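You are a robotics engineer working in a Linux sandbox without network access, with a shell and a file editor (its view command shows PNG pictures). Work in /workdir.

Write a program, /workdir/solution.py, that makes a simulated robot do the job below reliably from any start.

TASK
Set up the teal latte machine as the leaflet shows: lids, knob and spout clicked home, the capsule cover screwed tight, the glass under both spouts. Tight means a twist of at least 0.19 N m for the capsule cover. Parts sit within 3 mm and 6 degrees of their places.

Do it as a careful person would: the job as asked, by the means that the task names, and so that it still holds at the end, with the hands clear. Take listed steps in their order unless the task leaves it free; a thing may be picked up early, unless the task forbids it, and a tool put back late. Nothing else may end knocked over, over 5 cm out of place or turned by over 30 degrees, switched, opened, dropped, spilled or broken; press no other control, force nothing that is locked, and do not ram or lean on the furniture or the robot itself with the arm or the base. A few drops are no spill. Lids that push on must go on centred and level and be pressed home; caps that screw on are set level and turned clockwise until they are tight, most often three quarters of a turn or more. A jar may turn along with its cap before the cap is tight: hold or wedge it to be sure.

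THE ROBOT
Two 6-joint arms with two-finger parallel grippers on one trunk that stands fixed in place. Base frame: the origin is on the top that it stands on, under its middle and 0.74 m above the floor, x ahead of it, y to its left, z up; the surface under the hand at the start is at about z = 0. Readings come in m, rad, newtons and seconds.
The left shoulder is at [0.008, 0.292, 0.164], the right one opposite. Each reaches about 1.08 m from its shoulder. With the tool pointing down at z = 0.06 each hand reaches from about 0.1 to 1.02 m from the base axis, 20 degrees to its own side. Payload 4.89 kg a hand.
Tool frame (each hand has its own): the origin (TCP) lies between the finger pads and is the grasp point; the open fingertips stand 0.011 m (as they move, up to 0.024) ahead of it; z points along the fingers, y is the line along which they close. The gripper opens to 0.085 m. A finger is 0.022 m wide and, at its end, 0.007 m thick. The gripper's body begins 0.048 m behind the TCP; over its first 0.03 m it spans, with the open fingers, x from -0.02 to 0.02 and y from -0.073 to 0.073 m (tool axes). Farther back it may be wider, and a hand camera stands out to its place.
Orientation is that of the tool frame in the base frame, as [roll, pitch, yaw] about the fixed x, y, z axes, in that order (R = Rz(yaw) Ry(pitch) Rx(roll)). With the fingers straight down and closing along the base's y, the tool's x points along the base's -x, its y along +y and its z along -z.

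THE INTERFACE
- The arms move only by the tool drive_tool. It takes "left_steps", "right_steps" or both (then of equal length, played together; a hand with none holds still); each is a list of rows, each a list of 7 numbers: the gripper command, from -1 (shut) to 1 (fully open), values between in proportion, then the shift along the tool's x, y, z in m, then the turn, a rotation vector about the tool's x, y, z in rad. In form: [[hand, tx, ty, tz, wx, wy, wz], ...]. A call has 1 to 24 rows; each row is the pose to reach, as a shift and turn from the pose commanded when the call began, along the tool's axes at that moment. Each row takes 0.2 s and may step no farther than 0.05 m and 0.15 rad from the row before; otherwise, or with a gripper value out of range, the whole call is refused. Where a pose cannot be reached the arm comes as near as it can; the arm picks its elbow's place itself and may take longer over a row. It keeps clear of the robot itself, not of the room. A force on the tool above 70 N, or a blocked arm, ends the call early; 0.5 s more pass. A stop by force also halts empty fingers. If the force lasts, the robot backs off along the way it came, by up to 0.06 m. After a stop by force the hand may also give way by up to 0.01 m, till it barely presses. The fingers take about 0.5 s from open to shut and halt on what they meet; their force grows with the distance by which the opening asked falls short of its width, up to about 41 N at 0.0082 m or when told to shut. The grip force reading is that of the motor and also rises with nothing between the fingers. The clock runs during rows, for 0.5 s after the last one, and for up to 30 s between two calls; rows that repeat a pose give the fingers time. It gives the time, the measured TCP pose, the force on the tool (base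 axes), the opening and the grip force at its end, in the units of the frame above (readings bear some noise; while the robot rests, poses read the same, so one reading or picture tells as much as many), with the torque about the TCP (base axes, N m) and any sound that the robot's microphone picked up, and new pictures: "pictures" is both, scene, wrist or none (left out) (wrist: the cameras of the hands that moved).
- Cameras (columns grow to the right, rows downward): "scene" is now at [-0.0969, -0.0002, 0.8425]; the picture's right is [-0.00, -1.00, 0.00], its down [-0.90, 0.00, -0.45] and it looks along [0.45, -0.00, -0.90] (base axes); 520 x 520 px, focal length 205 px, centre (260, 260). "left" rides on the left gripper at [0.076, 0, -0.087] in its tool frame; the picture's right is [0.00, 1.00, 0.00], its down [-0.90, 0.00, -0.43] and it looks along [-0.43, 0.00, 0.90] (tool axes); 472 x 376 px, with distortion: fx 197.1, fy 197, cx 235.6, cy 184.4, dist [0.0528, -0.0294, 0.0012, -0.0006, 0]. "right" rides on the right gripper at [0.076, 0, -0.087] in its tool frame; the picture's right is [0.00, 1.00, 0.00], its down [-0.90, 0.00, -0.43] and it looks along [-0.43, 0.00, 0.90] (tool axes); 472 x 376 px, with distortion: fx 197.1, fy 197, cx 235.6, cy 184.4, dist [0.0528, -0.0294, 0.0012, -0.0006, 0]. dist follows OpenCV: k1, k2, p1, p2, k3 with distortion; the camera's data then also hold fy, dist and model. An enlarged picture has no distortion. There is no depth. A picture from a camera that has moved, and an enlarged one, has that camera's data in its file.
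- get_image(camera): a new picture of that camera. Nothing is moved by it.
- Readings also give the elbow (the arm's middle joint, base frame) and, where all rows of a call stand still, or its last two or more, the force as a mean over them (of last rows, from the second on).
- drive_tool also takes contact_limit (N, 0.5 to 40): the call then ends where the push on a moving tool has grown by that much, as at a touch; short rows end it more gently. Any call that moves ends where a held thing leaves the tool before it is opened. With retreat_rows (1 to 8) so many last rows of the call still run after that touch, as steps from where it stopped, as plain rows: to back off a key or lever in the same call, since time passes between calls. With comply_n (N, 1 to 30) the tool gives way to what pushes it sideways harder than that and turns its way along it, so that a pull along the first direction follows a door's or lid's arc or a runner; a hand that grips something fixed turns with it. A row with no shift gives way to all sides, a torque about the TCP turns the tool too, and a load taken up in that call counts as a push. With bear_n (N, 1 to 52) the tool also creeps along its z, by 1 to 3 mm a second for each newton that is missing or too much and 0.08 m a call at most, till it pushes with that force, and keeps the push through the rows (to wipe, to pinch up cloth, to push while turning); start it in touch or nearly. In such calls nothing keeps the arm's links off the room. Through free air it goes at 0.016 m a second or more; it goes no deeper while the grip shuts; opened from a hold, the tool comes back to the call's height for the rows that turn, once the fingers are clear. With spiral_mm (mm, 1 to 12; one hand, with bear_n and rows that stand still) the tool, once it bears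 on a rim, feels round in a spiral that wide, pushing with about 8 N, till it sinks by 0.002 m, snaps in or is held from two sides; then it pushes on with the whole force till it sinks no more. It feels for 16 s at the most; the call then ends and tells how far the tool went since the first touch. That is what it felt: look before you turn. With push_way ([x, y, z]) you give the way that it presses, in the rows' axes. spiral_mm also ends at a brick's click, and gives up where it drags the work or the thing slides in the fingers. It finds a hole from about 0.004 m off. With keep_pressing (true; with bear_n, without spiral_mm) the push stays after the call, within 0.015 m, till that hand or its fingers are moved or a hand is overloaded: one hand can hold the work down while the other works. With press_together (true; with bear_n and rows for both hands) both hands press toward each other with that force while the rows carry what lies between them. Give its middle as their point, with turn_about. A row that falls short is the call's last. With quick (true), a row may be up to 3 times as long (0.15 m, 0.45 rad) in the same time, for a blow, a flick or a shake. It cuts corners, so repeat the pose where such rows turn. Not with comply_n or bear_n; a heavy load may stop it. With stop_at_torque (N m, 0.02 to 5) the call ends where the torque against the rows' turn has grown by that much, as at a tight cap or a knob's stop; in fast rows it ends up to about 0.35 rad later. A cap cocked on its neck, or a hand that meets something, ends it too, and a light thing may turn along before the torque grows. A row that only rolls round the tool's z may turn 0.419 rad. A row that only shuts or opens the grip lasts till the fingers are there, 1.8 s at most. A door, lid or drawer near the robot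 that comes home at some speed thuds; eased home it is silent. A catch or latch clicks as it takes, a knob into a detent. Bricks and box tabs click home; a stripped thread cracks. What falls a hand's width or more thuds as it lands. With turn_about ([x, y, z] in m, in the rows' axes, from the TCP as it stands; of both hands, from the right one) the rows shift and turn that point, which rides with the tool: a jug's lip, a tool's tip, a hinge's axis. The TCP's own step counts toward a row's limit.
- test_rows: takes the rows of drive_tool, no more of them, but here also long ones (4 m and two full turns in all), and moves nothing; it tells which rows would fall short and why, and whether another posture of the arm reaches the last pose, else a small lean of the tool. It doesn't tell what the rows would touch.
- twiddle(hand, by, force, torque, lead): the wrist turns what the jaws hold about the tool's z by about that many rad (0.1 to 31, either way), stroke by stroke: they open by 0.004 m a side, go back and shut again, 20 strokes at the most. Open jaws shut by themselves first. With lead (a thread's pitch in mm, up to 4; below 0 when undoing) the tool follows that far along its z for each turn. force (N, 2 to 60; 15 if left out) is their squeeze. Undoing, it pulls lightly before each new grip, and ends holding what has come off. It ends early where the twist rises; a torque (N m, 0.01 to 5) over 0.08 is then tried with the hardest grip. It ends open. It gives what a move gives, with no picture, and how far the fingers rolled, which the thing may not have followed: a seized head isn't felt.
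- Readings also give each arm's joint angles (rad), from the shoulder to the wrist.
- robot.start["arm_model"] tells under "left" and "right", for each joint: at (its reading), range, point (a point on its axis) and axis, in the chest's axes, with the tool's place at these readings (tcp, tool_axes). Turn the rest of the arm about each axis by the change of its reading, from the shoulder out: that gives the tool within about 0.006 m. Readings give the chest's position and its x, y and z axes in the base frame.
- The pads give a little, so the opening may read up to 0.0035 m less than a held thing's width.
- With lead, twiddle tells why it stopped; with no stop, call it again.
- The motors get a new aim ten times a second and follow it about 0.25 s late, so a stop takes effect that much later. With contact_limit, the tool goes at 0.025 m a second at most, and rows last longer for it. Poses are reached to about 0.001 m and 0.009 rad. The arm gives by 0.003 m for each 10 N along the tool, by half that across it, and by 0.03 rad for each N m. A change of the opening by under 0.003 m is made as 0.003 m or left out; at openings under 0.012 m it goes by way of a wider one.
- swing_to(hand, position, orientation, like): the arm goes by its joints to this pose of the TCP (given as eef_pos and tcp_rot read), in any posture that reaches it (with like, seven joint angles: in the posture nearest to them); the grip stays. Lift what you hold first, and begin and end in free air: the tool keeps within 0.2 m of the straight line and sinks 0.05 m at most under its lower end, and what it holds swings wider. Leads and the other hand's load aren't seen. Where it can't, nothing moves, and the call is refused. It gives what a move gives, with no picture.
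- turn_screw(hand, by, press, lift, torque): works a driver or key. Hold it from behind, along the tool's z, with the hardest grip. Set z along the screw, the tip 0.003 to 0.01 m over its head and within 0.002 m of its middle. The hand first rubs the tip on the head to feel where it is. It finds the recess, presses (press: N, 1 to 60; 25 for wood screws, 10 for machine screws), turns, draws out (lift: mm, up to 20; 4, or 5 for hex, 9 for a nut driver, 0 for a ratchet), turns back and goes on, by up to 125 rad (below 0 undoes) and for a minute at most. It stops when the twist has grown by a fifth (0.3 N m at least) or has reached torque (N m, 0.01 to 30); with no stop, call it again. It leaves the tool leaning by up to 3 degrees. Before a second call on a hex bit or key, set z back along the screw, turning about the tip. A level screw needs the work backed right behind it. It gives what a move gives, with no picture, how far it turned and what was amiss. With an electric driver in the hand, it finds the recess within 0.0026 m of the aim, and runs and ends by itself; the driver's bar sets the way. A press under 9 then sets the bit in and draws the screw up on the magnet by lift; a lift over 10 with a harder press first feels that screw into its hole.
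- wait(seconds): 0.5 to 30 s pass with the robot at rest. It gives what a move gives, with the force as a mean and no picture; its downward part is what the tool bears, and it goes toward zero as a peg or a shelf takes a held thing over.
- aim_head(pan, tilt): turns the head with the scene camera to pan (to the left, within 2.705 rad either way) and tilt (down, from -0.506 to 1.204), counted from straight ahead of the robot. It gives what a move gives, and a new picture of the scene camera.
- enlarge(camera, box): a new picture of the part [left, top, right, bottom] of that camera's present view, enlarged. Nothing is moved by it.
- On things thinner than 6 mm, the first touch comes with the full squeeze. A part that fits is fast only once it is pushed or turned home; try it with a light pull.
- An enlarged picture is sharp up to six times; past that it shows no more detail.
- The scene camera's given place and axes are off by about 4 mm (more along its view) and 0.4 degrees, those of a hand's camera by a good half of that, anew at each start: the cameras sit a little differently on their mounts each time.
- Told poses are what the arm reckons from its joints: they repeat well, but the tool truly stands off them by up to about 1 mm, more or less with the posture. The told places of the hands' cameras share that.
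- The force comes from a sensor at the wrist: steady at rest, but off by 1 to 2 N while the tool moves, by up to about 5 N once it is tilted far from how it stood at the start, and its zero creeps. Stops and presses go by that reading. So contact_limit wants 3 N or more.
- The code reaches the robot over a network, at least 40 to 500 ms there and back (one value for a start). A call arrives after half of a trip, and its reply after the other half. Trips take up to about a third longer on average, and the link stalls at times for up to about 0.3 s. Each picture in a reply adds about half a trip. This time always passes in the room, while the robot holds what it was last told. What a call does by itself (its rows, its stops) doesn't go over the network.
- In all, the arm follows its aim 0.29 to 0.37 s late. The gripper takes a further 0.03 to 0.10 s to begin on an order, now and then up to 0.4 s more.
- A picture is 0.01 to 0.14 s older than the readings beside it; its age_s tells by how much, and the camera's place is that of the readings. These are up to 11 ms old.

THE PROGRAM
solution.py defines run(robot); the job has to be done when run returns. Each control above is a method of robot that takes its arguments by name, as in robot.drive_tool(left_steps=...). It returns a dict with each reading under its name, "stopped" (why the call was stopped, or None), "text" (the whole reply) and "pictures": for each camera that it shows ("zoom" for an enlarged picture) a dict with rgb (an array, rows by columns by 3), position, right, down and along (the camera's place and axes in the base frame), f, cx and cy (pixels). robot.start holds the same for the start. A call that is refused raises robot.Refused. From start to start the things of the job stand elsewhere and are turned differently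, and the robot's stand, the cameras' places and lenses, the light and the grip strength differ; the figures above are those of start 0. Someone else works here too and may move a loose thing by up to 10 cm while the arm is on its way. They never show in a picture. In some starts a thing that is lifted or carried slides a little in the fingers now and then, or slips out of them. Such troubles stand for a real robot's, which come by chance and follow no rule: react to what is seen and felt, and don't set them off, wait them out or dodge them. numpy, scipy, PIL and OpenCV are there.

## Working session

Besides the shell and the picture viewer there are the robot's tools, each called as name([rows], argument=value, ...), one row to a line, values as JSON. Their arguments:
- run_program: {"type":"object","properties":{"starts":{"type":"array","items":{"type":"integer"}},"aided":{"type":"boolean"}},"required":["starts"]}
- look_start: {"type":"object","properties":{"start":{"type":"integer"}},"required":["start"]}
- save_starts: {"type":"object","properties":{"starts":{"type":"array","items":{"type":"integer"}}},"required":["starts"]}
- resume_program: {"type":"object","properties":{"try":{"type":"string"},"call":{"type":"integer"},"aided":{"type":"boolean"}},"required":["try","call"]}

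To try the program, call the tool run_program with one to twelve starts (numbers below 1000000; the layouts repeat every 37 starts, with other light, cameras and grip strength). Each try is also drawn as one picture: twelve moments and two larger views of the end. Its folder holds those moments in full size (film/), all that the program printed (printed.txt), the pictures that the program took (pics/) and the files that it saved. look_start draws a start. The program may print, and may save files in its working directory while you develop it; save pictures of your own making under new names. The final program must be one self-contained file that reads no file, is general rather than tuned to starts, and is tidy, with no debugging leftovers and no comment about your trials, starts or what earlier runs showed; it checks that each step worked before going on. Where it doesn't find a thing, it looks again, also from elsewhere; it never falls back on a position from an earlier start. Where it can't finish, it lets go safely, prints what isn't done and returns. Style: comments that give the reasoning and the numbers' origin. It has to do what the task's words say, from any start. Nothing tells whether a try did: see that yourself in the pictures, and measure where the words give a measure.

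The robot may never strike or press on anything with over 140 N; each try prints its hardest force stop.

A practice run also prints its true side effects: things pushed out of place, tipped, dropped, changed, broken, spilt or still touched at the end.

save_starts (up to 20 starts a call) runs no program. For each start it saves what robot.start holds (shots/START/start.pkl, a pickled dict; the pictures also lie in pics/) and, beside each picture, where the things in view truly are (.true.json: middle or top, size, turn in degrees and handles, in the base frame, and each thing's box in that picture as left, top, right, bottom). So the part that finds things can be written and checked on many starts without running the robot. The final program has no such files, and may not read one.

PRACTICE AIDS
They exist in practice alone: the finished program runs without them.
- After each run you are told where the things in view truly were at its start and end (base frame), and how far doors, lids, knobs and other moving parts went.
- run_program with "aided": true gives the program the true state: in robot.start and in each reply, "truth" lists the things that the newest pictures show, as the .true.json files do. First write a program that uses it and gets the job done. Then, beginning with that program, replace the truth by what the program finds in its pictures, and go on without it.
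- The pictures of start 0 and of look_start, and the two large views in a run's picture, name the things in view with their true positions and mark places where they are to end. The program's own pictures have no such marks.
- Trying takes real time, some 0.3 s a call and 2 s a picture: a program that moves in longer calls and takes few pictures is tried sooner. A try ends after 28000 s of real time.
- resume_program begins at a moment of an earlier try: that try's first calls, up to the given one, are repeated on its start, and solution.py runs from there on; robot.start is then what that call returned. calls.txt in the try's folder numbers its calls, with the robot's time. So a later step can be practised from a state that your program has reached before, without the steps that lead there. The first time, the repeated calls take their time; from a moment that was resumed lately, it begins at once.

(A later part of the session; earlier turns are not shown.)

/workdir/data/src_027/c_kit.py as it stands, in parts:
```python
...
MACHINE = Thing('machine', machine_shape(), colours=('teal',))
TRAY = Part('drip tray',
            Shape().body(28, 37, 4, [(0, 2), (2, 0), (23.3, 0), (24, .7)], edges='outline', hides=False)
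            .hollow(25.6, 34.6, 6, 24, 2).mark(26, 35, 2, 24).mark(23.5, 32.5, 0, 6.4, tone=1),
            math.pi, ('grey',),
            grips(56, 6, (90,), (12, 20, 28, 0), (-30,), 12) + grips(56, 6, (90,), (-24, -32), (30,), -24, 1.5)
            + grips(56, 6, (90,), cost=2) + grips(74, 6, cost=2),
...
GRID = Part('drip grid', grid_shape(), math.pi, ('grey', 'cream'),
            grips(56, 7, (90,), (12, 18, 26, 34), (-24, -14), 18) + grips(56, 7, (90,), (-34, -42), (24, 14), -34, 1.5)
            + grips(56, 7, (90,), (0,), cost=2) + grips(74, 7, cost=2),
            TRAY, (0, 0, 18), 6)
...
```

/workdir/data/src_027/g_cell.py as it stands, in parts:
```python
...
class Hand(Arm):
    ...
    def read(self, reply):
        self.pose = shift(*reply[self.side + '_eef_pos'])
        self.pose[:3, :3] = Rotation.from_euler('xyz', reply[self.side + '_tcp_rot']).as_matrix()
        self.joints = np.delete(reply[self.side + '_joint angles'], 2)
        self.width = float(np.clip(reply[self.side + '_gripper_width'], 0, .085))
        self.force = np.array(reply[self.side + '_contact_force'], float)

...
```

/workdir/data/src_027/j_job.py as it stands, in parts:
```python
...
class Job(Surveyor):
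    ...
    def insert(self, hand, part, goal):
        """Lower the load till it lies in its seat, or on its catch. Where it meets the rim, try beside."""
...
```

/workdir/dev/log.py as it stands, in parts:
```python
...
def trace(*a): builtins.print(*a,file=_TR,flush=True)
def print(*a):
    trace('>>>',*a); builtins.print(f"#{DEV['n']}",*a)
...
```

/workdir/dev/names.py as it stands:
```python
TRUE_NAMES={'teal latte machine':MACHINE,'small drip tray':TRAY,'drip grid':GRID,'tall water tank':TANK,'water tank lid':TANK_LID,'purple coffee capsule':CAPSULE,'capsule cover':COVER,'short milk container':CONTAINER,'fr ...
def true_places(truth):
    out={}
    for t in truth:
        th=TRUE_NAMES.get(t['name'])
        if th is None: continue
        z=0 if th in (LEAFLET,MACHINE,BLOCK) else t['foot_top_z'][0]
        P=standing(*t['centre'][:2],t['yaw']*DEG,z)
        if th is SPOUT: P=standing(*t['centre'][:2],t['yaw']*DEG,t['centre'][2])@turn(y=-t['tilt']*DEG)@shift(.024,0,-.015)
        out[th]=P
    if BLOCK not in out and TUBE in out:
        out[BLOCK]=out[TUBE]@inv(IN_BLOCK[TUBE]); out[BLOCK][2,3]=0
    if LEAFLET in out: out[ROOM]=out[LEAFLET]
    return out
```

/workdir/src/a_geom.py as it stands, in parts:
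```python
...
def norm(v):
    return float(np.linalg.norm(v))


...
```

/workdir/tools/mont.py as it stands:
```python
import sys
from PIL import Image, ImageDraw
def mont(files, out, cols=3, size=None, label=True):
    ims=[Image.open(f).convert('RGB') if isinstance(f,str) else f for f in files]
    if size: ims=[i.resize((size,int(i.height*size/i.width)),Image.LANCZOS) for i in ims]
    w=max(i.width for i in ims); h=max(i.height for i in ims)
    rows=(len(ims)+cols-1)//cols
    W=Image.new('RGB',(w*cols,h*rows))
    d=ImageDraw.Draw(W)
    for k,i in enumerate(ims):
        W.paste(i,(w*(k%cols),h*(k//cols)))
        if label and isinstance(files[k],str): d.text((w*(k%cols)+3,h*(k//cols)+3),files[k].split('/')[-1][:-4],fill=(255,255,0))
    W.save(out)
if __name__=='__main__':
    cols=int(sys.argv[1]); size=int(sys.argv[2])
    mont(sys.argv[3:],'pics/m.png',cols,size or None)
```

View /workdir/pics/m.png

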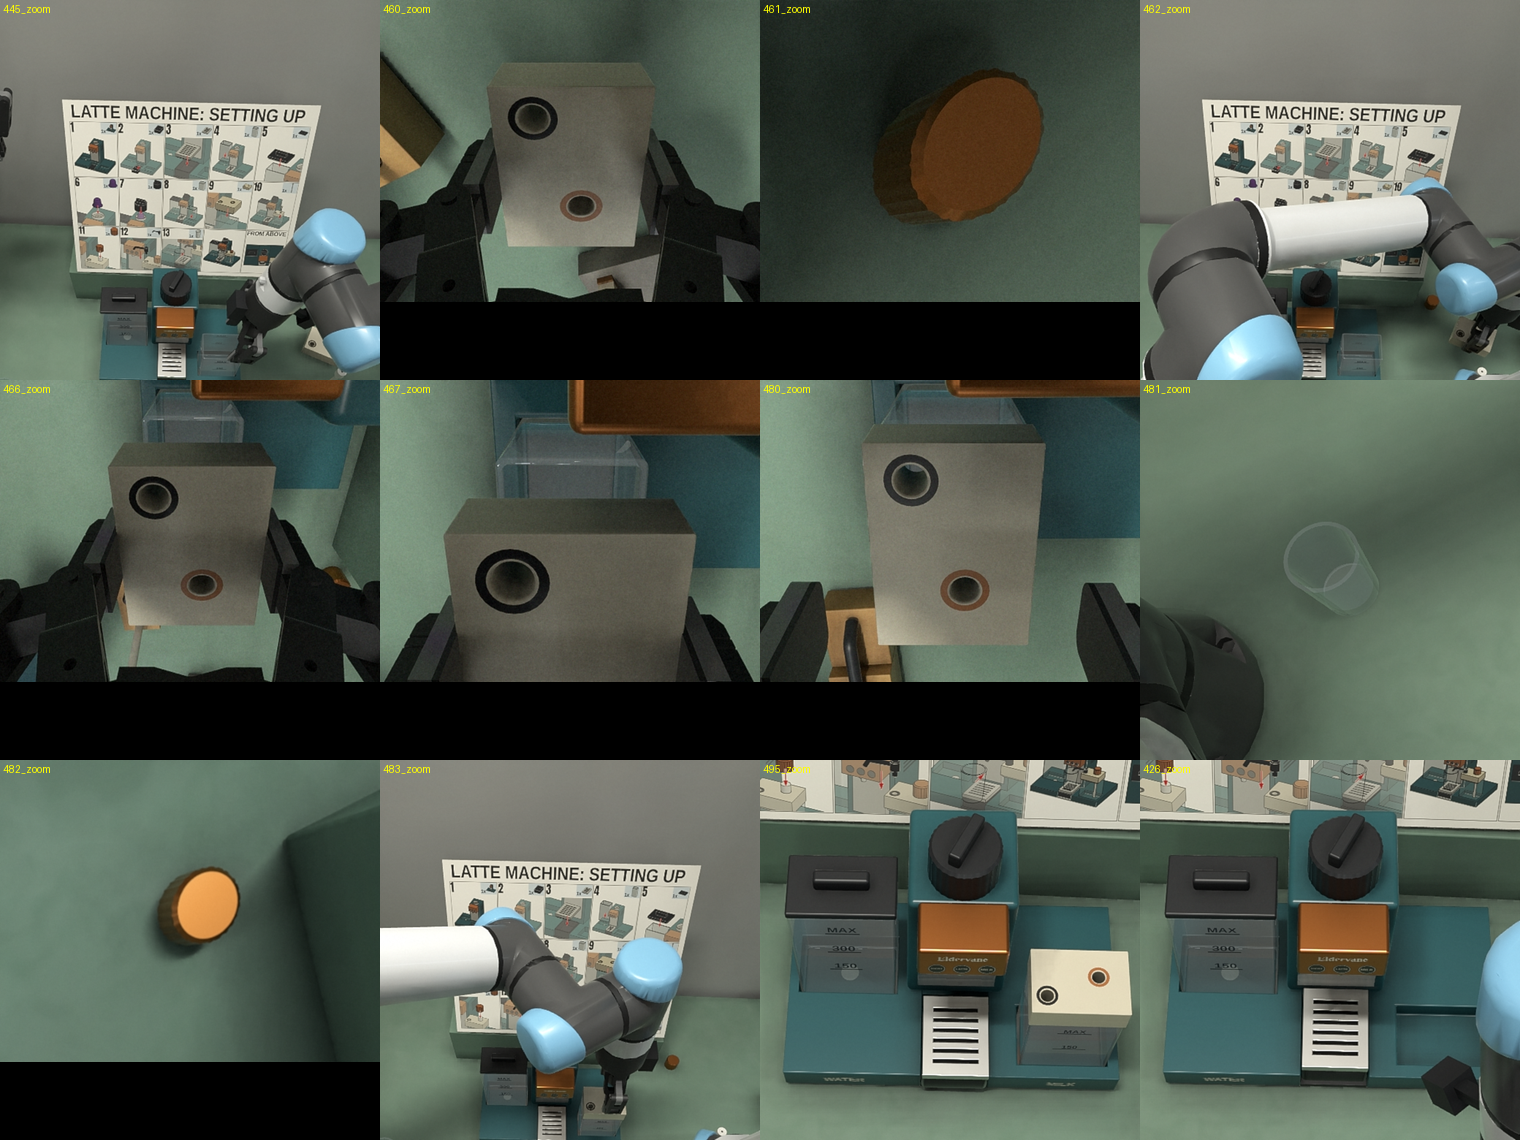

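View /workdir/pics/m2.png

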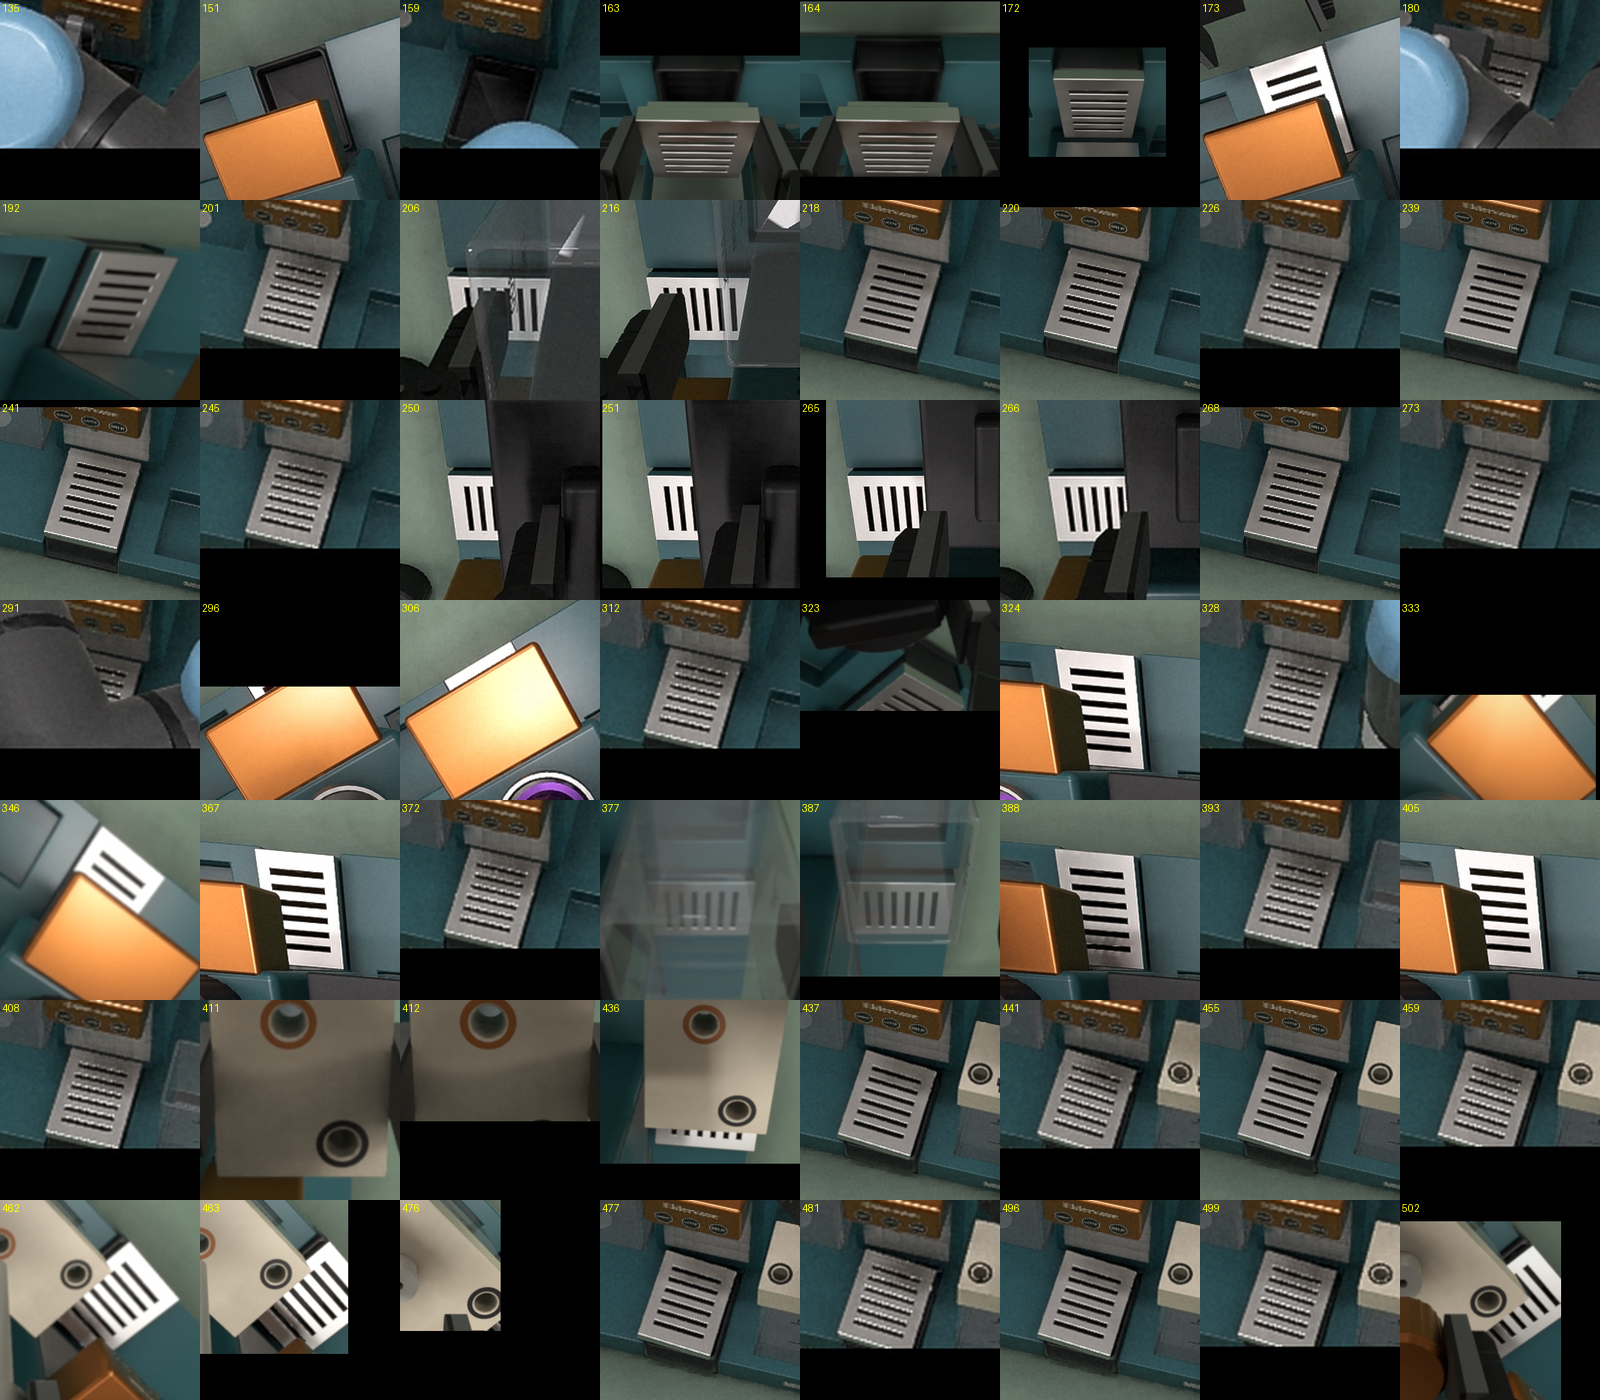

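```bash
cd /workdir && python3 - <<'EOF'
import glob,re
import numpy as np
for f in sorted(glob.glob('runs/0*/trace.txt')):
    t=open(f).read()
    m=re.search(r'final drip tray \[(.*?)\].*\nfinal drip grid \[(.*?)\]',t)
    g=re.search(r'final glass \[(.*?)\]',t)
    if m and g:
        a,b,c=(np.array(x.split(),float) for x in (m[1],m[2],g[1]))
        if np.linalg.norm(c)<20: print(f.split('/')[1],a,b, '<<<' if max(np.linalg.norm(a),np.linalg.norm(b))>2 else '')
EOF
grep -n "put frothing lid" -A32 runs/025_start259/trace.txt | cut -c1-230 | head -60; sed -n 372,400p runs/027_start308/calls.txt | tr '\n' ';'
```

```text
014_start74 [-0.79 -0.96  0.  ] [ 0.14  0.11 -0.  ] 
014_start75 [-0.2  -0.96  0.  ] [-0.2  -0.96  0.  ] 
014_start76 [-0.2  -0.96  0.  ] [-1.2  -0.98  0.  ] 
014_start77 [-0.64  0.06  0.  ] [-0.64  0.06  0.  ] 
014_start78 [ 0. -1.  0.] [-1. -2. -0.] <<<
014_start79 [-0.36 -0.2   0.  ] [-1.36 -0.15 -0.  ] 
014_start80 [ 0. -0.  0.] [-1. -0. -0.] 
014_start83 [0. 0. 0.] [ 0.  0. -0.] 
014_start84 [-0.2  -0.96  0.  ] [-0.2  -0.96  0.  ] 
014_start85 [ 0.58 -1.25  0.  ] [-0.41 -1.2  -0.  ] 
015_start118 [ 1. -1.  0.] [-0. -1. -0.] 
016_start158 [-1.21  0.02  0.  ] [-0.2  -0.96  0.  ] 
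016_start159 [-0.36 -0.2   0.  ] [-0.36 -0.2  -0.  ] 
017_start185 [ 0.01 -0.91  0.  ] [-0.9 -2.   0. ] <<<
017_start186 [ 0.8  -0.94  0.  ] [ 0.82 -1.94  0.  ] <<<
017_start187 [-0.2  -0.96  0.  ] [-0.18 -1.96  0.  ] 
017_start188 [0.35 0.11 0.  ] [0.35 0.11 0.  ] 
017_start189 [-1. -1.  0.] [-1. -1. -0.] 
017_start190 [-0.36 -0.2   0.  ] [-0.41 -1.2  -0.  ] 
017_start191 [ 0. -0.  0.] [ 0.  1. -0.] 
017_start192 [1. 0. 0.] [ 1. -1. -0.] 
017_start193 [-0.57 -0.11  0.  ] [-0.57 -0.11 -0.  ] 
017_start194 [-1. -1.  0.] [-1. -2. -0.] <<<
017_start195 [-0.21  0.04  0.  ] [-0.2  -0.96  0.  ] 
017_start196 [-0.36 -0.2   0.  ] [-0.31  0.8  -0.  ] 
021_start12 [-0.86  0.04  0.  ] [-1.79 -1.03 -0.  ] <<<
021_start13 [-1. -0.  0.] [-1. -0. -0.] 
021_start15 [ 0.8  -0.94  0.  ] [ 0.82 -1.94  0.  ] <<<
021_start16 [ 1. -0.  0.] [ 0. -0. -0.] 
021_start17 [0.57 0.1  0.  ] [ 0.57  0.1  -0.  ] 
021_start19 [ 0.05 -0.44  0.  ] [ 0.05 -0.44 -0.  ] 
021_start20 [ 0.87 -0.01  0.  ] [ 1.86  0.16 -0.  ] 
021_start21 [-0.36 -0.2   0.  ] [-0.41 -1.2  -0.  ] 
021_start23 [0. 0. 0.] [ 0.  0. -0.] 
024_start49 [-0.79 -0.96  0.  ] [-0.79 -0.96 -0.  ] 
024_start53 [ 0. -0.  0.] [ 0. -1. -0.] 
024_start54 [-0.43  0.06  0.  ] [-0.43  0.06 -0.  ] 
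024_start55 [ 0.7  -2.37  0.  ] [ 0.63 -3.37 -0.  ] <<<
024_start59 [-0.16 -2.96  0.  ] [ 0.82 -1.94  0.  ] <<<
025_start259 [-0.79 -0.96  0.  ] [-0.79 -0.96 -0.  ] 
025_start260 [0.78 0.06 0.  ] [ 0.8  -0.94  0.  ] 
025_start261 [-0.21  0.04  0.  ] [0.78 0.06 0.  ] 
025_start262 [0.35 0.11 0.  ] [1.35 0.17 0.  ] 
025_start263 [ 0. -1.  0.] [ 0. -1. -0.] 
025_start264 [-0.36 -0.2   0.  ] [-0.36 -0.2  -0.  ] 
025_start265 [ 0. -0.  0.] [ 0. -0. -0.] 
025_start266 [1. 0. 0.] [ 1.  1. -0.] 
025_start267 [ 0.2  -1.06  0.  ] [ 0.18 -2.06  0.  ] <<<
025_start268 [-1. -1.  0.] [ 0. -1. -0.] 
025_start269 [-0.21  0.04  0.  ] [0.77 1.06 0.  ] 
025_start270 [ 0.58 -1.25  0.  ] [ 1.58 -1.3  -0.  ] <<<
026_start297 [0.78 0.06 0.  ] [0.78 0.06 0.  ] 
026_start306 [0.78 0.06 0.  ] [1.77 1.08 0.  ] <<<
1151:#378 t=701 == put frothing lid [right cost 2.2 tilt 0 w 55]
1152-    #381 measure_load frothing lid met 0.92 moved [0.01 0.05 0.09] [ 0.03 -0.03  0.05] vs truth [0.47 0.1  0.81] -0.5
1153-    #382 whole met 0.62 x [ 0.26  0.12 -0.07  0.01  0.06 -0.17]
1154-    #382 whole met 0.62 x [ 0.29  0.11 -0.06  0.01  0.07 -0.16]
1155-    #382 whole met 0.62 x [ 0.22 -0.08 -0.48 -0.05  0.06  0.12]
1156-    #382 whole met 0.62 x [ 0.23  0.11 -0.13  0.    0.06 -0.16]
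1157-    #382 measure_seat milk container met 0.58 moved [-0.13 -0.97 -0.06] [0.   0.02 0.15] vs truth [ 0.24 -0.14  1.02] -0.5
1158-    #388 t=727 drive_tool right p=[ 321.2 -153.3  131.4] F=[ 0.3 -0.2  0.6] M=[0.03 0.03 0.01] w=54.8 ff=35.2 stopped in row 10 (right hand): TOUCH
1159-    frothing lid: load - goal [-0.06  0.3   0.49] F=[ 0.3 -0.2  0.6]
1160-    #389 t=729 drive_tool right p=[ 321.1 -153.   131.1] F=[ 0.9 -0.6  7.8] M=[0.02 0.1  0.01] w=54.8 ff=35.2 
1161-    #390 t=730 drive_tool right p=[ 321.4 -153.1  131. ] F=[ 0.2  0.2 15.1] M=[0.   0.12 0.01] w=54.8 ff=35.6 
1162-    #391 t=732 drive_tool right p=[ 321.4 -153.2  130.1] F=[-1.5 -2.2 19.3] M=[-0.05  0.2   0.02] w=54.8 ff=35.3 heard: snap
1163-    #392 t=734 drive_tool right p=[ 321.3 -153.1  130.2] F=[ 1.  -0.3  0.5] M=[ 0.03  0.05 -0.01] w=54.8 ff=35.7 
1164-#394 t=738 == finish right frothing lid 
1165-    #395 check frothing lid met 0.93 moved [ 0.34  0.88 -1.07] [0.06 0.41 0.  ] vs truth [ 0.62  0.63 -0.05] -0.5
1166-    #396 review scene machine met 0.79 moved 0.2 
1167-    #397 review scene glass met 0.87 moved 1.5 
1168-    #398 review scene drying block met 0.71 moved 1.0 
1169-    #399 review scene froth knob met 0.75 moved 1.3 
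1170-    #400 review scene leaflet met 0.74 moved 2.1 
1171-    #400 review scene leaflet met 0.99 moved 11.0 DOUBT
1172-    #400 review scene leaflet met 0.99 moved 11.8 DOUBT
1173-    #400 review scene leaflet met 0.83 moved 0.7 
1174-    #400 search 1 rests, 1 views, 1.1 s
1175-        0.83 leaflet [622.65 -70.02   0.  ] lean 0 vs truth [-1.35 -0.02  0.  ] 0.1
1176-        0.83 leaflet [622.65 -70.02   0.  ] lean 0 vs truth [-1.35 -0.02  0.  ] 0.1
1177-        0.70 leaflet [616.31 -70.72   0.  ] lean 0 vs truth [-7.69 -0.72  0.  ] 1.9
1178-    #400 review scene leaflet met 0.53 moved 6.0 DOUBT
1179-    #400 review scene leaflet met 0.67 moved 8.4 DOUBT
1180-    #400 review scene leaflet met 0.68 moved 0.3 
1181-    #400 review scene leaflet met 0.49 moved 7.6 DOUBT
1182-    #400 review scene leaflet met 0.65 moved 9.2 DOUBT
1183-    #400 review scene leaflet met 0.65 moved 1.2 
372 799.9 s drive_tool;373 802.4 s drive_tool;374 804.4 s drive_tool;375 806.4 s drive_tool;376 808.4 s drive_tool;377 810.8 s drive_tool;378 812.4 s drive_tool;379 815.1 s drive_tool;380 817.0 s drive_tool;381 819.5 s drive_tool;382 821.7 s drive_tool;383 824.4 s drive_tool;384 826.4 s drive_tool;385 828.4 s drive_tool;386 830.4 s drive_tool;387 832.3 s drive_tool;388 834.3 s drive_tool;389 836.3 s drive_tool;390 836.6 s enlarge;391 837.6 s enlarge;392 838.3 s enlarge;393 838.8 s enlarge;394 839.3 s enlarge;395 839.9 s enlarge;396 847.1 s drive_tool;397 848.9 s drive_tool;398 849.2 s enlarge;399 851.3 s drive_tool;400 853.9 s drive_tool;
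```

```bash
cd /workdir && cat > dev/w1.py <<'EOF'
import sys; sys.path.insert(0,'tools')
from dv import *
for run in sys.argv[1:]:
    L=pickle.load(open(glob.glob(f'/workdir/runs/{run}*/log.pkl')[0],'rb'))
    last=None
    for p in L:
        if 'drip tray' not in p['seated']: continue
        c={TRUE_NAMES.get(k).name:np.array(v['centre']) for k,v in p['truth'].items() if TRUE_NAMES.get(k) in (TRAY,GRID,MACHINE)}
        if 'drip grid' not in p['seated']: c.pop('drip grid',None)
        if last is None or set(c)!=set(last) or any(norm(c[k]-last[k])>.0012 for k in c):
            print(run,p['n'],p['stage'],p['seated'][-1],{k:np.round(v*1e3).astype(int).tolist() for k,v in c.items()}); last=c
EOF
python3 dev/w1.py 024_start55 024_start59 025_start267 017_start186 021_start15; for s in 55 59; do grep -n "== put frothing lid" -A34 runs/024_start$s/trace.txt | grep -v "whole\|review\|^.*-        " | cut -c1-200 | head -40; done
```

```text
024_start55 143 review drip tray {'machine': [284, -18, 92], 'drip tray': [239, -24, 20]}
024_start55 233 check drip tray {'machine': [284, -18, 92], 'drip tray': [238, -23, 20]}
024_start55 234 review drip grid {'machine': [284, -18, 92], 'drip tray': [238, -23, 20], 'drip grid': [238, -24, 33]}
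024_start55 452 measure_load water tank {'machine': [284, -18, 92], 'drip tray': [239, -24, 20], 'drip grid': [239, -25, 33]}
024_start59 149 review drip tray {'machine': [365, 80, 92], 'drip tray': [319, 79, 20]}
024_start59 229 review drip grid {'machine': [365, 80, 92], 'drip tray': [319, 79, 20], 'drip grid': [320, 78, 33]}
024_start59 655 measure_load milk container {'machine': [364, 80, 92], 'drip tray': [319, 79, 20], 'drip grid': [319, 79, 33]}
025_start267 109 review drip tray {'machine': [306, -15, 92], 'drip tray': [261, -19, 20]}
025_start267 155 check drip tray {'machine': [306, -15, 92], 'drip tray': [260, -20, 20]}
025_start267 156 review drip grid {'machine': [306, -15, 92], 'drip tray': [260, -20, 20], 'drip grid': [259, -20, 33]}
025_start267 343 check capsule {'machine': [305, -16, 92], 'drip tray': [259, -20, 20], 'drip grid': [258, -20, 33]}
017_start186 96 review drip tray {'machine': [397, -15, 92], 'drip tray': [352, -18, 20]}
017_start186 141 review drip grid {'machine': [397, -15, 92], 'drip tray': [351, -18, 20], 'drip grid': [350, -18, 33]}
021_start15 94 review drip tray {'machine': [351, 128, 92], 'drip tray': [306, 126, 20]}
021_start15 129 review drip grid {'machine': [351, 128, 92], 'drip tray': [306, 125, 20], 'drip grid': [306, 125, 33]}
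021_start15 426 check suction tube {'machine': [351, 128, 92], 'drip tray': [305, 125, 20], 'drip grid': [304, 125, 33]}
3518:#4818 t=6325 == put frothing lid [right cost 3.4 tilt -15 w 55]
3519-    #4821 measure_load frothing lid met 0.91 moved [ 0.02 -0.05  0.11] [-0.08 -0.06 -0.01] vs truth [0.04 0.55 0.3 ] -0.1
3524-    #4822 measure_seat milk container met 0.91 moved [-0.08  0.03  0.  ] [ 0.    0.   -0.26] vs truth [ 0.87 -0.17  0.11] 0.5
3525-    #4828 t=6358 drive_tool right p=[ 246.  -121.2  133. ] F=[ 0.8 -0.5  0.8] M=[-0.02  0.14 -0.03] w=54.9 ff=37.3 stopped in row 9 (right hand): TOUCH
3526-    frothing lid: load - goal [-0.44 -0.06  1.57] F=[ 0.8 -0.5  0.8]
3527-    #4829 t=6359 drive_tool right p=[ 246.3 -121.   132.8] F=[-0.6 -0.4  8.6] M=[-0.08  0.18 -0.03] w=54.9 ff=36.8 
3528-    #4830 t=6361 drive_tool right p=[ 246.6 -120.9  132.7] F=[-1.7 -0.9 14.3] M=[-0.12  0.26 -0.02] w=54.9 ff=37.1 
3529-    #4831 t=6363 drive_tool right p=[ 246.2 -120.8  131.7] F=[-2.  -1.9 20. ] M=[-0.2   0.27 -0.02] w=54.9 ff=36.9 heard: snap
3530-    #4832 t=6364 drive_tool right p=[ 246.2 -121.2  131.8] F=[0.5 1.1 0.5] M=[-0.03  0.11  0.03] w=54.9 ff=37.2 
3531-#4834 t=6369 == finish right frothing lid 
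3532-    #4835 check frothing lid met 0.94 moved [-0.16 -0.33  0.37] [ 0.16 -0.19  0.08] vs truth [-0.14 -0.49  0.48] -0.4
3541-    #4840 search 1 rests, 1 views, 1.1 s
1499:#546 t=1010 == put frothing lid [right cost 2.2 tilt 0 w 55]
1500-#548 == SPILL frothing lid put row 9 of 15 at [ 378.7 -112.3  161. ]
1501-#549 t=1010 == lose frothing lid 
1502->>> TRUTH MOVED froth knob [0.323, -0.133, 0.011] -> [0.286, -0.133, 0.011] tilt 0
1503-    landed frothing lid from z161 -> [382, -143, 15] foot 0 tilt 0
1504->>> Trouble: the frothing lid has slipped out of the fingers.
1505-#551 t=1023 == back_off
1509-#554 t=1023 == lose froth knob 
1515-    #556 search 1 rests, 1 views, 0.7 s
--
1630:#584 t=1068 == put frothing lid [right cost 3.5 tilt 0 w 55]
1631-    #588 measure_load frothing lid met 0.86 moved [-0.01 -0.07 -0.14] [-0.02 -0.11  0.03] vs truth [0.36 0.62 0.9 ] -0.3
1636-    #589 measure_seat milk container met 0.60 moved [ 0.1   0.25 -0.02] [-0.   -0.01  0.33] vs truth [0.38 0.27 0.58] -0.0
1637-    #594 t=1097 drive_tool right p=[317.1 -13.6 135.5] F=[-0.9 -0.6  0.5] M=[ 0.08 -0.13 -0.03] w=54.8 ff=46.4 stopped in row 7 (right hand): TOUCH
1638-    #595 measure_load frothing lid met 0.84 moved [-0.05 -0.05 -0.  ] [-0.04 -0.07 -0.02] vs truth [ 0.06 -0.43  0.4 ] 0.2
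1639-    #602 t=1109 drive_tool right p=[316.8 -12.2 135.3] F=[-0.8 -0.7  1. ] M=[ 0.09 -0.1  -0.04] w=54.8 ff=46.7 stopped in row 8 (right hand): TOUCH
1640-    #603 measure_load frothing lid met 0.83 moved [-0.02  0.01  0.  ] [-0.03 -0.02 -0.01] vs truth [-0.44 -0.13  0.2 ] 0.2
1641-    #606 t=1115 drive_tool right p=[317.7 -11.8 135.5] F=[ 0.1 -0.1  1. ] M=[ 0.04  0.01 -0.04] w=54.8 ff=46.1 stopped in row 6 (right hand): TOUCH
1642-    #607 measure_load frothing lid met 0.82 moved [-0.    0.02  0.01] [-0.03 -0.01  0.01] vs truth [-0.36  0.38  0.41] -0.4
1643-    #614 t=1128 drive_tool right p=[317.9 -13.6 135.4] F=[ 0.1 -0.7  0.9] M=[ 0.08  0.02 -0.03] w=54.8 ff=46.8 stopped in row 5 (right hand): TOUCH
1644-    #615 measure_load frothing lid met 0.85 moved [ 0.01 -0.05 -0.02] [ 0.01 -0.05  0.02] vs truth [-0.16  0.55  0.29] 0.3
1645-    #622 t=1140 drive_tool right p=[316.5 -11.7 135.4] F=[-0.1 -0.3  0.7] M=[ 0.06 -0.04 -0.05] w=54.8 ff=46.4 stopped in row 6 (right hand): TOUCH
1646-    #623 measure_load frothing lid met 0.84 moved [0.   0.03 0.03] [ 0.02 -0.03 -0.01] vs truth [0.44 0.48 0.32] -0.2
1647-    #630 t=1152 drive_tool right p=[318.4 -12.2 135.4] F=[-0.4  0.   0.4] M=[ 0.01 -0.07 -0.04] w=54.8 ff=46.1 stopped in row 7 (right hand): TOUCH
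1648-    #631 measure_load frothing lid met 0.83 moved [ 0.   -0.02  0.01] [-0.   -0.03  0.02] vs truth [ 0.17 -0.15  0.33] 0.2
1649-    #638 t=1165 drive_tool right p=[316.7 -12.5 135.3] F=[-0.4  0.   0.6] M=[ 0.   -0.04 -0.03] w=54.8 ff=46.3 stopped in row 7 (right hand): TOUCH
1650-    #639 measure_load frothing lid met 0.85 moved [-0.02 -0.01 -0.03] [-0.02  0.   -0.  ] vs truth [0.57 0.54 0.19] -0.1
1651-    #646 t=1177 drive_tool right p=[318.4 -12.8 135.2] F=[-1.1 -0.7  0.9] M=[ 0.08 -0.13 -0.04] w=54.8 ff=46.5 stopped in row 7 (right hand): TOUCH
1652-    #647 measure_load frothing lid met 0.83 moved [ 0.01 -0.02  0.  ] [-0.01 -0.03  0.01] vs truth [0.28 0.23 0.1 ] -0.1
1653-    #654 t=1190 drive_tool right p=[317.2 -11.4 135.4] F=[-0.6 -0.2  1.1] M=[ 0.03 -0.09 -0.03] w=54.8 ff=46.2 stopped in row 7 (right hand): TOUCH
1654-    #655 measure_load frothing lid met 0.84 moved [0.   0.01 0.02] [ 0.02 -0.01 -0.02] vs truth [-0.09 -0.2   0.32] -0.1
1655-    #662 t=1202 drive_tool right p=[317.2 -14.7 135.3] F=[-0.4  0.   0.5] M=[ 0.03 -0.03 -0.04] w=54.8 ff=46.7 stopped in row 6 (right hand): TOUCH
1656-    #663 measure_load frothing lid met 0.85 moved [-0.   -0.03 -0.01] [-0.01 -0.03  0.01] vs truth [0.08 0.47 0.2 ] 0.3
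1657-    #670 t=1214 drive_tool right p=[317.  -11.3 135.5] F=[-0.4 -0.4  0.9] M=[ 0.07 -0.05 -0.03] w=54.8 ff=46.3 stopped in row 6 (right hand): TOUCH
1658-    #671 measure_load frothing lid met 0.83 moved [-0.    0.01 -0.01] [ 0.   -0.   -0.02] vs truth [-0.1  -0.12  0.39] -0.2
1659-    #678 t=1227 drive_tool right p=[318.2 -12.  135.3] F=[-0.2 -1.   0.9] M=[ 0.12 -0.04 -0.04] w=54.8 ff=46.7 stopped in row 6 (right hand): TOUCH
1660-    #679 measure_load frothing lid met 0.82 moved [ 0.01  0.03 -0.05] [-0.01  0.06  0.02] vs truth [0.14 0.02 0.14] -0.2
1661-    #686 t=1239 drive_tool right p=[317.3 -14.6 135.3] F=[-0.6  0.2  1.1] M=[-0.03 -0.12 -0.02] w=54.8 ff=46.7 stopped in row 7 (right hand): TOUCH
1662-    #687 measure_load frothing lid met 0.85 moved [-0.01 -0.03 -0.01] [-0.02 -0.01  0.01] vs truth [0.2  0.58 0.14] -0.1
1663-    #691 t=1247 drive_tool right p=[318.5 -14.2 135.4] F=[-0.5  0.   0.8] M=[ 0.   -0.04 -0.04] w=54.8 ff=46.7 stopped in row 6 (right hand): TOUCH
```

```bash
cd /workdir && cat > solution.py <<'EOF'
import numpy as np
from scipy.spatial.transform import Rotation
def run(robot):
    def show(tag):
        r=robot.get_image(camera='scene')
        T={t['name']:t for t in r.get('truth') or []}
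        print(tag,{k.split()[-1]:(np.round(np.array(T[k]['centre'])*1e3,1).tolist(),T[k].get('tilt')) for k in ('teal latte machine','small drip tray','drip grid','short milk container','frothing lid') if k in T})
    s=robot.start
    print(s['text'][:1200])
    show('start')
    side='left'
    R=Rotation.from_euler('xyz',s[side+'_tcp_rot']).as_matrix()
    g=.045/.0425-1
    for k in range(3):
        r=robot.drive_tool(**{side+'_steps':[[g,*map(float,R.T@[0,0,-d*1e-3]),0,0,0] for d in (1,2,3,3,3)]})
        print(r[side+'_eef_pos'],r[side+'_contact_force'],r[side+'_moment'],'snap' in r['text'],r['stopped'])
        show(k)
        if 'snap' in r['text']: break
EOF
```

```text
(no output)
```

resume_program(try="027_start304", call=429, aided=true)

```text
start 304: the program ran to its end; ended at 936 s after 7 calls; force stops 0; side effects: lm head is still touched; picture: runs/029_start304/film.png
truly, at the start (base frame, m): teal latte machine middle [0.306, -0.015, 0.092], turned -88.0 degrees; small drip tray middle [0.204, 0.197, 0.012], turned -115.0 degrees; drip grid middle [0.402, 0.263, 0.007], turned -13.0 degrees; tall water tank middle [0.308, 0.213, 0.07], turned -75.0 degrees; purple coffee capsule middle [0.171, 0.033, 0.013], turned 124.0 degrees; short milk container middle [0.064, -0.163, 0.048], turned -138.0 degrees; suction tube middle [0.213, -0.319, 0.069], turned -84.0 degrees; latte glass middle [0.164, 0.296, 0.038], turned 147.0 degrees; water tank lid middle [0.388, 0.396, 0.013], turned -138.0 degrees; capsule cover middle [0.065, 0.089, 0.023], turned -151.0 degrees; frothing lid middle [0.32, -0.34, 0.015], turned -113.0 degrees; froth knob middle [0.429, -0.283, 0.011], turned 117.0 degrees; milk spout middle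 [0.206, -0.247, 0.038], turned -84.0 degrees; leaflet middle [0.519, -0.027, 0.233], turned -89.0 degrees; letter d middle [0.343, -0.496, 0.038], turned -90.0 degrees; letter e middle [0.343, -0.542, 0.038], turned -90.0 degrees
truly, at the end (base frame, m): teal latte machine middle [0.306, -0.015, 0.092], turned -88.0 degrees; small drip tray middle [0.261, -0.02, 0.02], turned -88.0 degrees; drip grid middle [0.261, -0.02, 0.033], turned 91.0 degrees; tall water tank middle [0.324, 0.076, 0.082], turned -88.0 degrees; short milk container middle [0.264, -0.112, 0.059], turned 91.0 degrees; latte glass middle [0.164, 0.296, 0.038], turned 147.0 degrees; water tank lid middle [0.324, 0.076, 0.159], turned 92.0 degrees; frothing lid middle [0.264, -0.112, 0.116], turned -89.0 degrees; froth knob middle [0.429, -0.283, 0.011], turned 117.0 degrees; milk spout middle [0.206, -0.247, 0.038], turned -84.0 degrees; drying block middle [0.209, -0.273, 0.018], turned -84.0 degrees; leaflet middle [0.519, -0.027, 0.233], turned -89.0 degrees; letter d middle [0.343, -0.496, 0.038], turned -90.0 degrees; letter e middle [0.343, -0.542, 0.038], turned -90.0 degrees; letter f middle [0.343, -0.588, 0.038], turned -90.0 degrees; letter h middle [0.287, -0.496, 0.038], turned -90.0 degrees
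time: 928.3
left_eef_pos: [0.2637, -0.1111, 0.1319]
left_tcp_rot: [3.136, 0.004, 1.592]
left_contact_force: [0.5, -0.8, 0.5]
left_moment: [0.08, 0.06, 0.02]
left_gripper_width: 0.0547
left_finger_force: 31.8
left_joint angles: [0.967, 0.272, 0.0, 1.834, 2.114, 1.573, -0.583]
left_elbow: [0.1191, 0.322, 0.5728]
right_eef_pos: [0.4659, -0.4614, 0.3791]
right_tcp_rot: [3.134, -0.005, 2.705]
right_contact_force: [1.4, 0.4, 0.9]
right_moment: [-0.06, 0.23, 0.02]
right_gripper_width: 0.0672
right_finger_force: 0.1
right_joint angles: [-0.44, -0.246, 0.0, 1.702, 1.45, 1.564, -0.003]
right_elbow: [-0.0309, -0.3698, 0.5761]
left joints allow a turn about the tool's z of: [2.443, -3.491]
chest position: [-0.0001, -0.0, 0.1639]
chest axes: [[1.0, 0.0, 0.0], [0.0, 1.0, 0.0], [0.0, 0.0, 1.0]]
head pan, tilt: [0.049, 1.157]
stopped in row 9 (left hand): the force on the tool changed by as much as was asked; the commanded pose now lies on the row's line, as far along as the tool got
start {'machine': ([306.0, -15.0, 92.0], 0), 'tray': ([261.0, -20.0, 20.0], 0), 'grid': ([261.0, -20.0, 33.0], 0), 'container': ([264.0, -112.0, 60.0], 0), 'lid': ([264.0, -112.0, 117.0], 0)}
[0.2638, -0.1113, 0.1317] [0.0, 0.9, 6.8] [0.05, 0.13, 0.02] False None
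0 {'machine': ([306.0, -15.0, 92.0], 0), 'tray': ([261.0, -20.0, 20.0], 0), 'grid': ([261.0, -20.0, 33.0], 0), 'container': ([264.0, -112.0, 60.0], 0), 'lid': ([264.0, -112.0, 117.0], 0)}
[0.2641, -0.1116, 0.1315] [-0.6, 2.7, 14.0] [0.1, 0.21, 0.01] False None
1 {'machine': ([306.0, -15.0, 92.0], 0), 'tray': ([261.0, -20.0, 20.0], 0), 'grid': ([261.0, -20.0, 33.0], 0), 'container': ([264.0, -112.0, 59.0], 0), 'lid': ([264.0, -112.0, 117.0], 0)}
[0.264, -0.1111, 0.1304] [-1.7, 3.6, 19.1] [0.18, 0.25, 0.01] True None
2 {'machine': ([306.0, -15.0, 92.0], 0), 'tray': ([261.0, -20.0, 20.0], 0), 'grid': ([261.0, -20.0, 33.0], 0), 'container': ([264.0, -112.0, 59.0], 0), 'lid': ([264.0, -112.0, 116.0], 0)}
```

```bash
cd /workdir && cat > solution.py <<'EOF'
import numpy as np
def run(robot):
    print('|'.join(l for l in robot.start['text'].split('\n') if not l.startswith(('right','chest','head'))))
    r=robot.get_image(camera='scene')
    T={t['name']:t for t in r.get('truth') or []}
    print({k.split()[-1]:(np.round(np.array(T[k]['centre'])*1e3,1).tolist(),T[k].get('tilt')) for k in ('teal latte machine','small drip tray','drip grid','short milk container','frothing lid') if k in T})
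EOF
```

```text
(no output)
```

resume_program(try="027_start304", call=433, aided=true)

```text
start 304: the program ran to its end; ended at 936 s after 1 calls; force stops 0; side effects: lm head is still touched; picture: runs/030_start304/film.png
truly, at the start (base frame, m): teal latte machine middle [0.306, -0.015, 0.092], turned -88.0 degrees; small drip tray middle [0.204, 0.197, 0.012], turned -115.0 degrees; drip grid middle [0.402, 0.263, 0.007], turned -13.0 degrees; tall water tank middle [0.308, 0.213, 0.07], turned -75.0 degrees; purple coffee capsule middle [0.171, 0.033, 0.013], turned 124.0 degrees; short milk container middle [0.064, -0.163, 0.048], turned -138.0 degrees; suction tube middle [0.213, -0.319, 0.069], turned -84.0 degrees; latte glass middle [0.164, 0.296, 0.038], turned 147.0 degrees; water tank lid middle [0.388, 0.396, 0.013], turned -138.0 degrees; capsule cover middle [0.065, 0.089, 0.023], turned -151.0 degrees; frothing lid middle [0.32, -0.34, 0.015], turned -113.0 degrees; froth knob middle [0.429, -0.283, 0.011], turned 117.0 degrees; milk spout middle [0.206, -0.247, 0.038], turned -84.0 degrees; leaflet middle [0.519, -0.027, 0.233], turned -89.0 degrees; letter d middle [0.343, -0.496, 0.038], turned -90.0 degrees; letter e middle [0.343, -0.542, 0.038], turned -90.0 degrees
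truly, at the end (base frame, m): teal latte machine middle [0.306, -0.015, 0.092], turned -88.0 degrees; small drip tray middle [0.255, -0.02, 0.02], turned -88.0 degrees; drip grid middle [0.254, -0.02, 0.033], turned 92.0 degrees; tall water tank middle [0.324, 0.076, 0.082], turned -88.0 degrees; short milk container middle [0.264, -0.112, 0.06], turned 91.0 degrees; suction tube middle [0.213, -0.319, 0.069], turned -84.0 degrees; latte glass middle [0.164, 0.296, 0.038], turned 147.0 degrees; water tank lid middle [0.324, 0.076, 0.159], turned 92.0 degrees; capsule cover middle [0.331, -0.018, 0.198], turned -25.0 degrees; frothing lid middle [0.264, -0.112, 0.116], turned -89.0 degrees; froth knob middle [0.429, -0.283, 0.011], turned 117.0 degrees; milk spout middle [0.206, -0.247, 0.038], turned -84.0 degrees; drying block middle [0.209, -0.273, 0.018], turned -84.0 degrees; leaflet middle [0.519, -0.027, 0.233], turned -89.0 degrees; letter d middle [0.343, -0.496, 0.038], turned -90.0 degrees; letter e middle [0.343, -0.542, 0.038], turned -90.0 degrees
time: 935.9|left_eef_pos: [0.2641, -0.1115, 0.1307]|left_tcp_rot: [3.136, 0.005, 1.592]|left_contact_force: [0.8, -0.5, 0.3]|left_moment: [0.04, 0.15, 0.04]|left_gripper_width: 0.0547|left_finger_force: 31.8|left_joint angles: [0.967, 0.274, 0.0, 1.834, 2.115, 1.573, -0.583]|left_elbow: [0.1201, 0.321, 0.5728]|left joints allow a turn about the tool's z of: [2.443, -3.491]
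{'machine': ([306.0, -15.0, 92.0], 0), 'tray': ([255.0, -20.0, 20.0], 0), 'grid': ([254.0, -20.0, 33.0], 0), 'container': ([264.0, -112.0, 60.0], 0), 'lid': ([264.0, -112.0, 116.0], 0)}
```

```bash
cd /workdir && cat > solution.py <<'EOF'
import numpy as np
from scipy.spatial.transform import Rotation
def eased(length):
    speeds = [min(1., .35 * (k + 1)) for k in range(int(length / 2) + 3)]
    count = next(n for n in range(1, len(speeds) + 1) if 2 * sum(speeds[:n]) >= length)
    steps = np.array(speeds[:count] + speeds[count - 1::-1] + [0])
    return np.cumsum(steps) / steps.sum()
def run(robot):
    def show(tag):
        r=robot.get_image(camera='scene')
        T={t['name']:t for t in r.get('truth') or []}
        print(tag,{k.split()[-1]:(np.round(np.array(T[k]['centre'])*1e3).astype(int).tolist()) for k in ('teal latte machine','small drip tray','drip grid','short milk container','frothing lid') if k in T})
    r=s=robot.start
    side='left'
    g=.045/.0425-1
    def mv(ds):
        nonlocal r
        R=Rotation.from_euler('xyz',r[side+'_tcp_rot']).as_matrix()
        r=robot.drive_tool(**{side+'_steps':[[g,*map(float,R.T@[0,0,d*1e-3]),0,0,0] for d in ds]})
        print(r['time'],r[side+'_eef_pos'],r[side+'_contact_force'],r[side+'_moment'],'snap' in r['text'],r['stopped'])
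    for k in range(3):
        mv([-1,-2,-3,-3,-3])
    up=9-(s[side+'_eef_pos'][2]-r[side+'_eef_pos'][2])*1e3
    mv(eased(up/4)*up); show('relief')
    for rep in range(8):
        for k in range(3): mv([-1,-2,-3,-3,-3])
        mv(eased(9/4)*9); show(rep)
EOF
```

```text
(no output)
```

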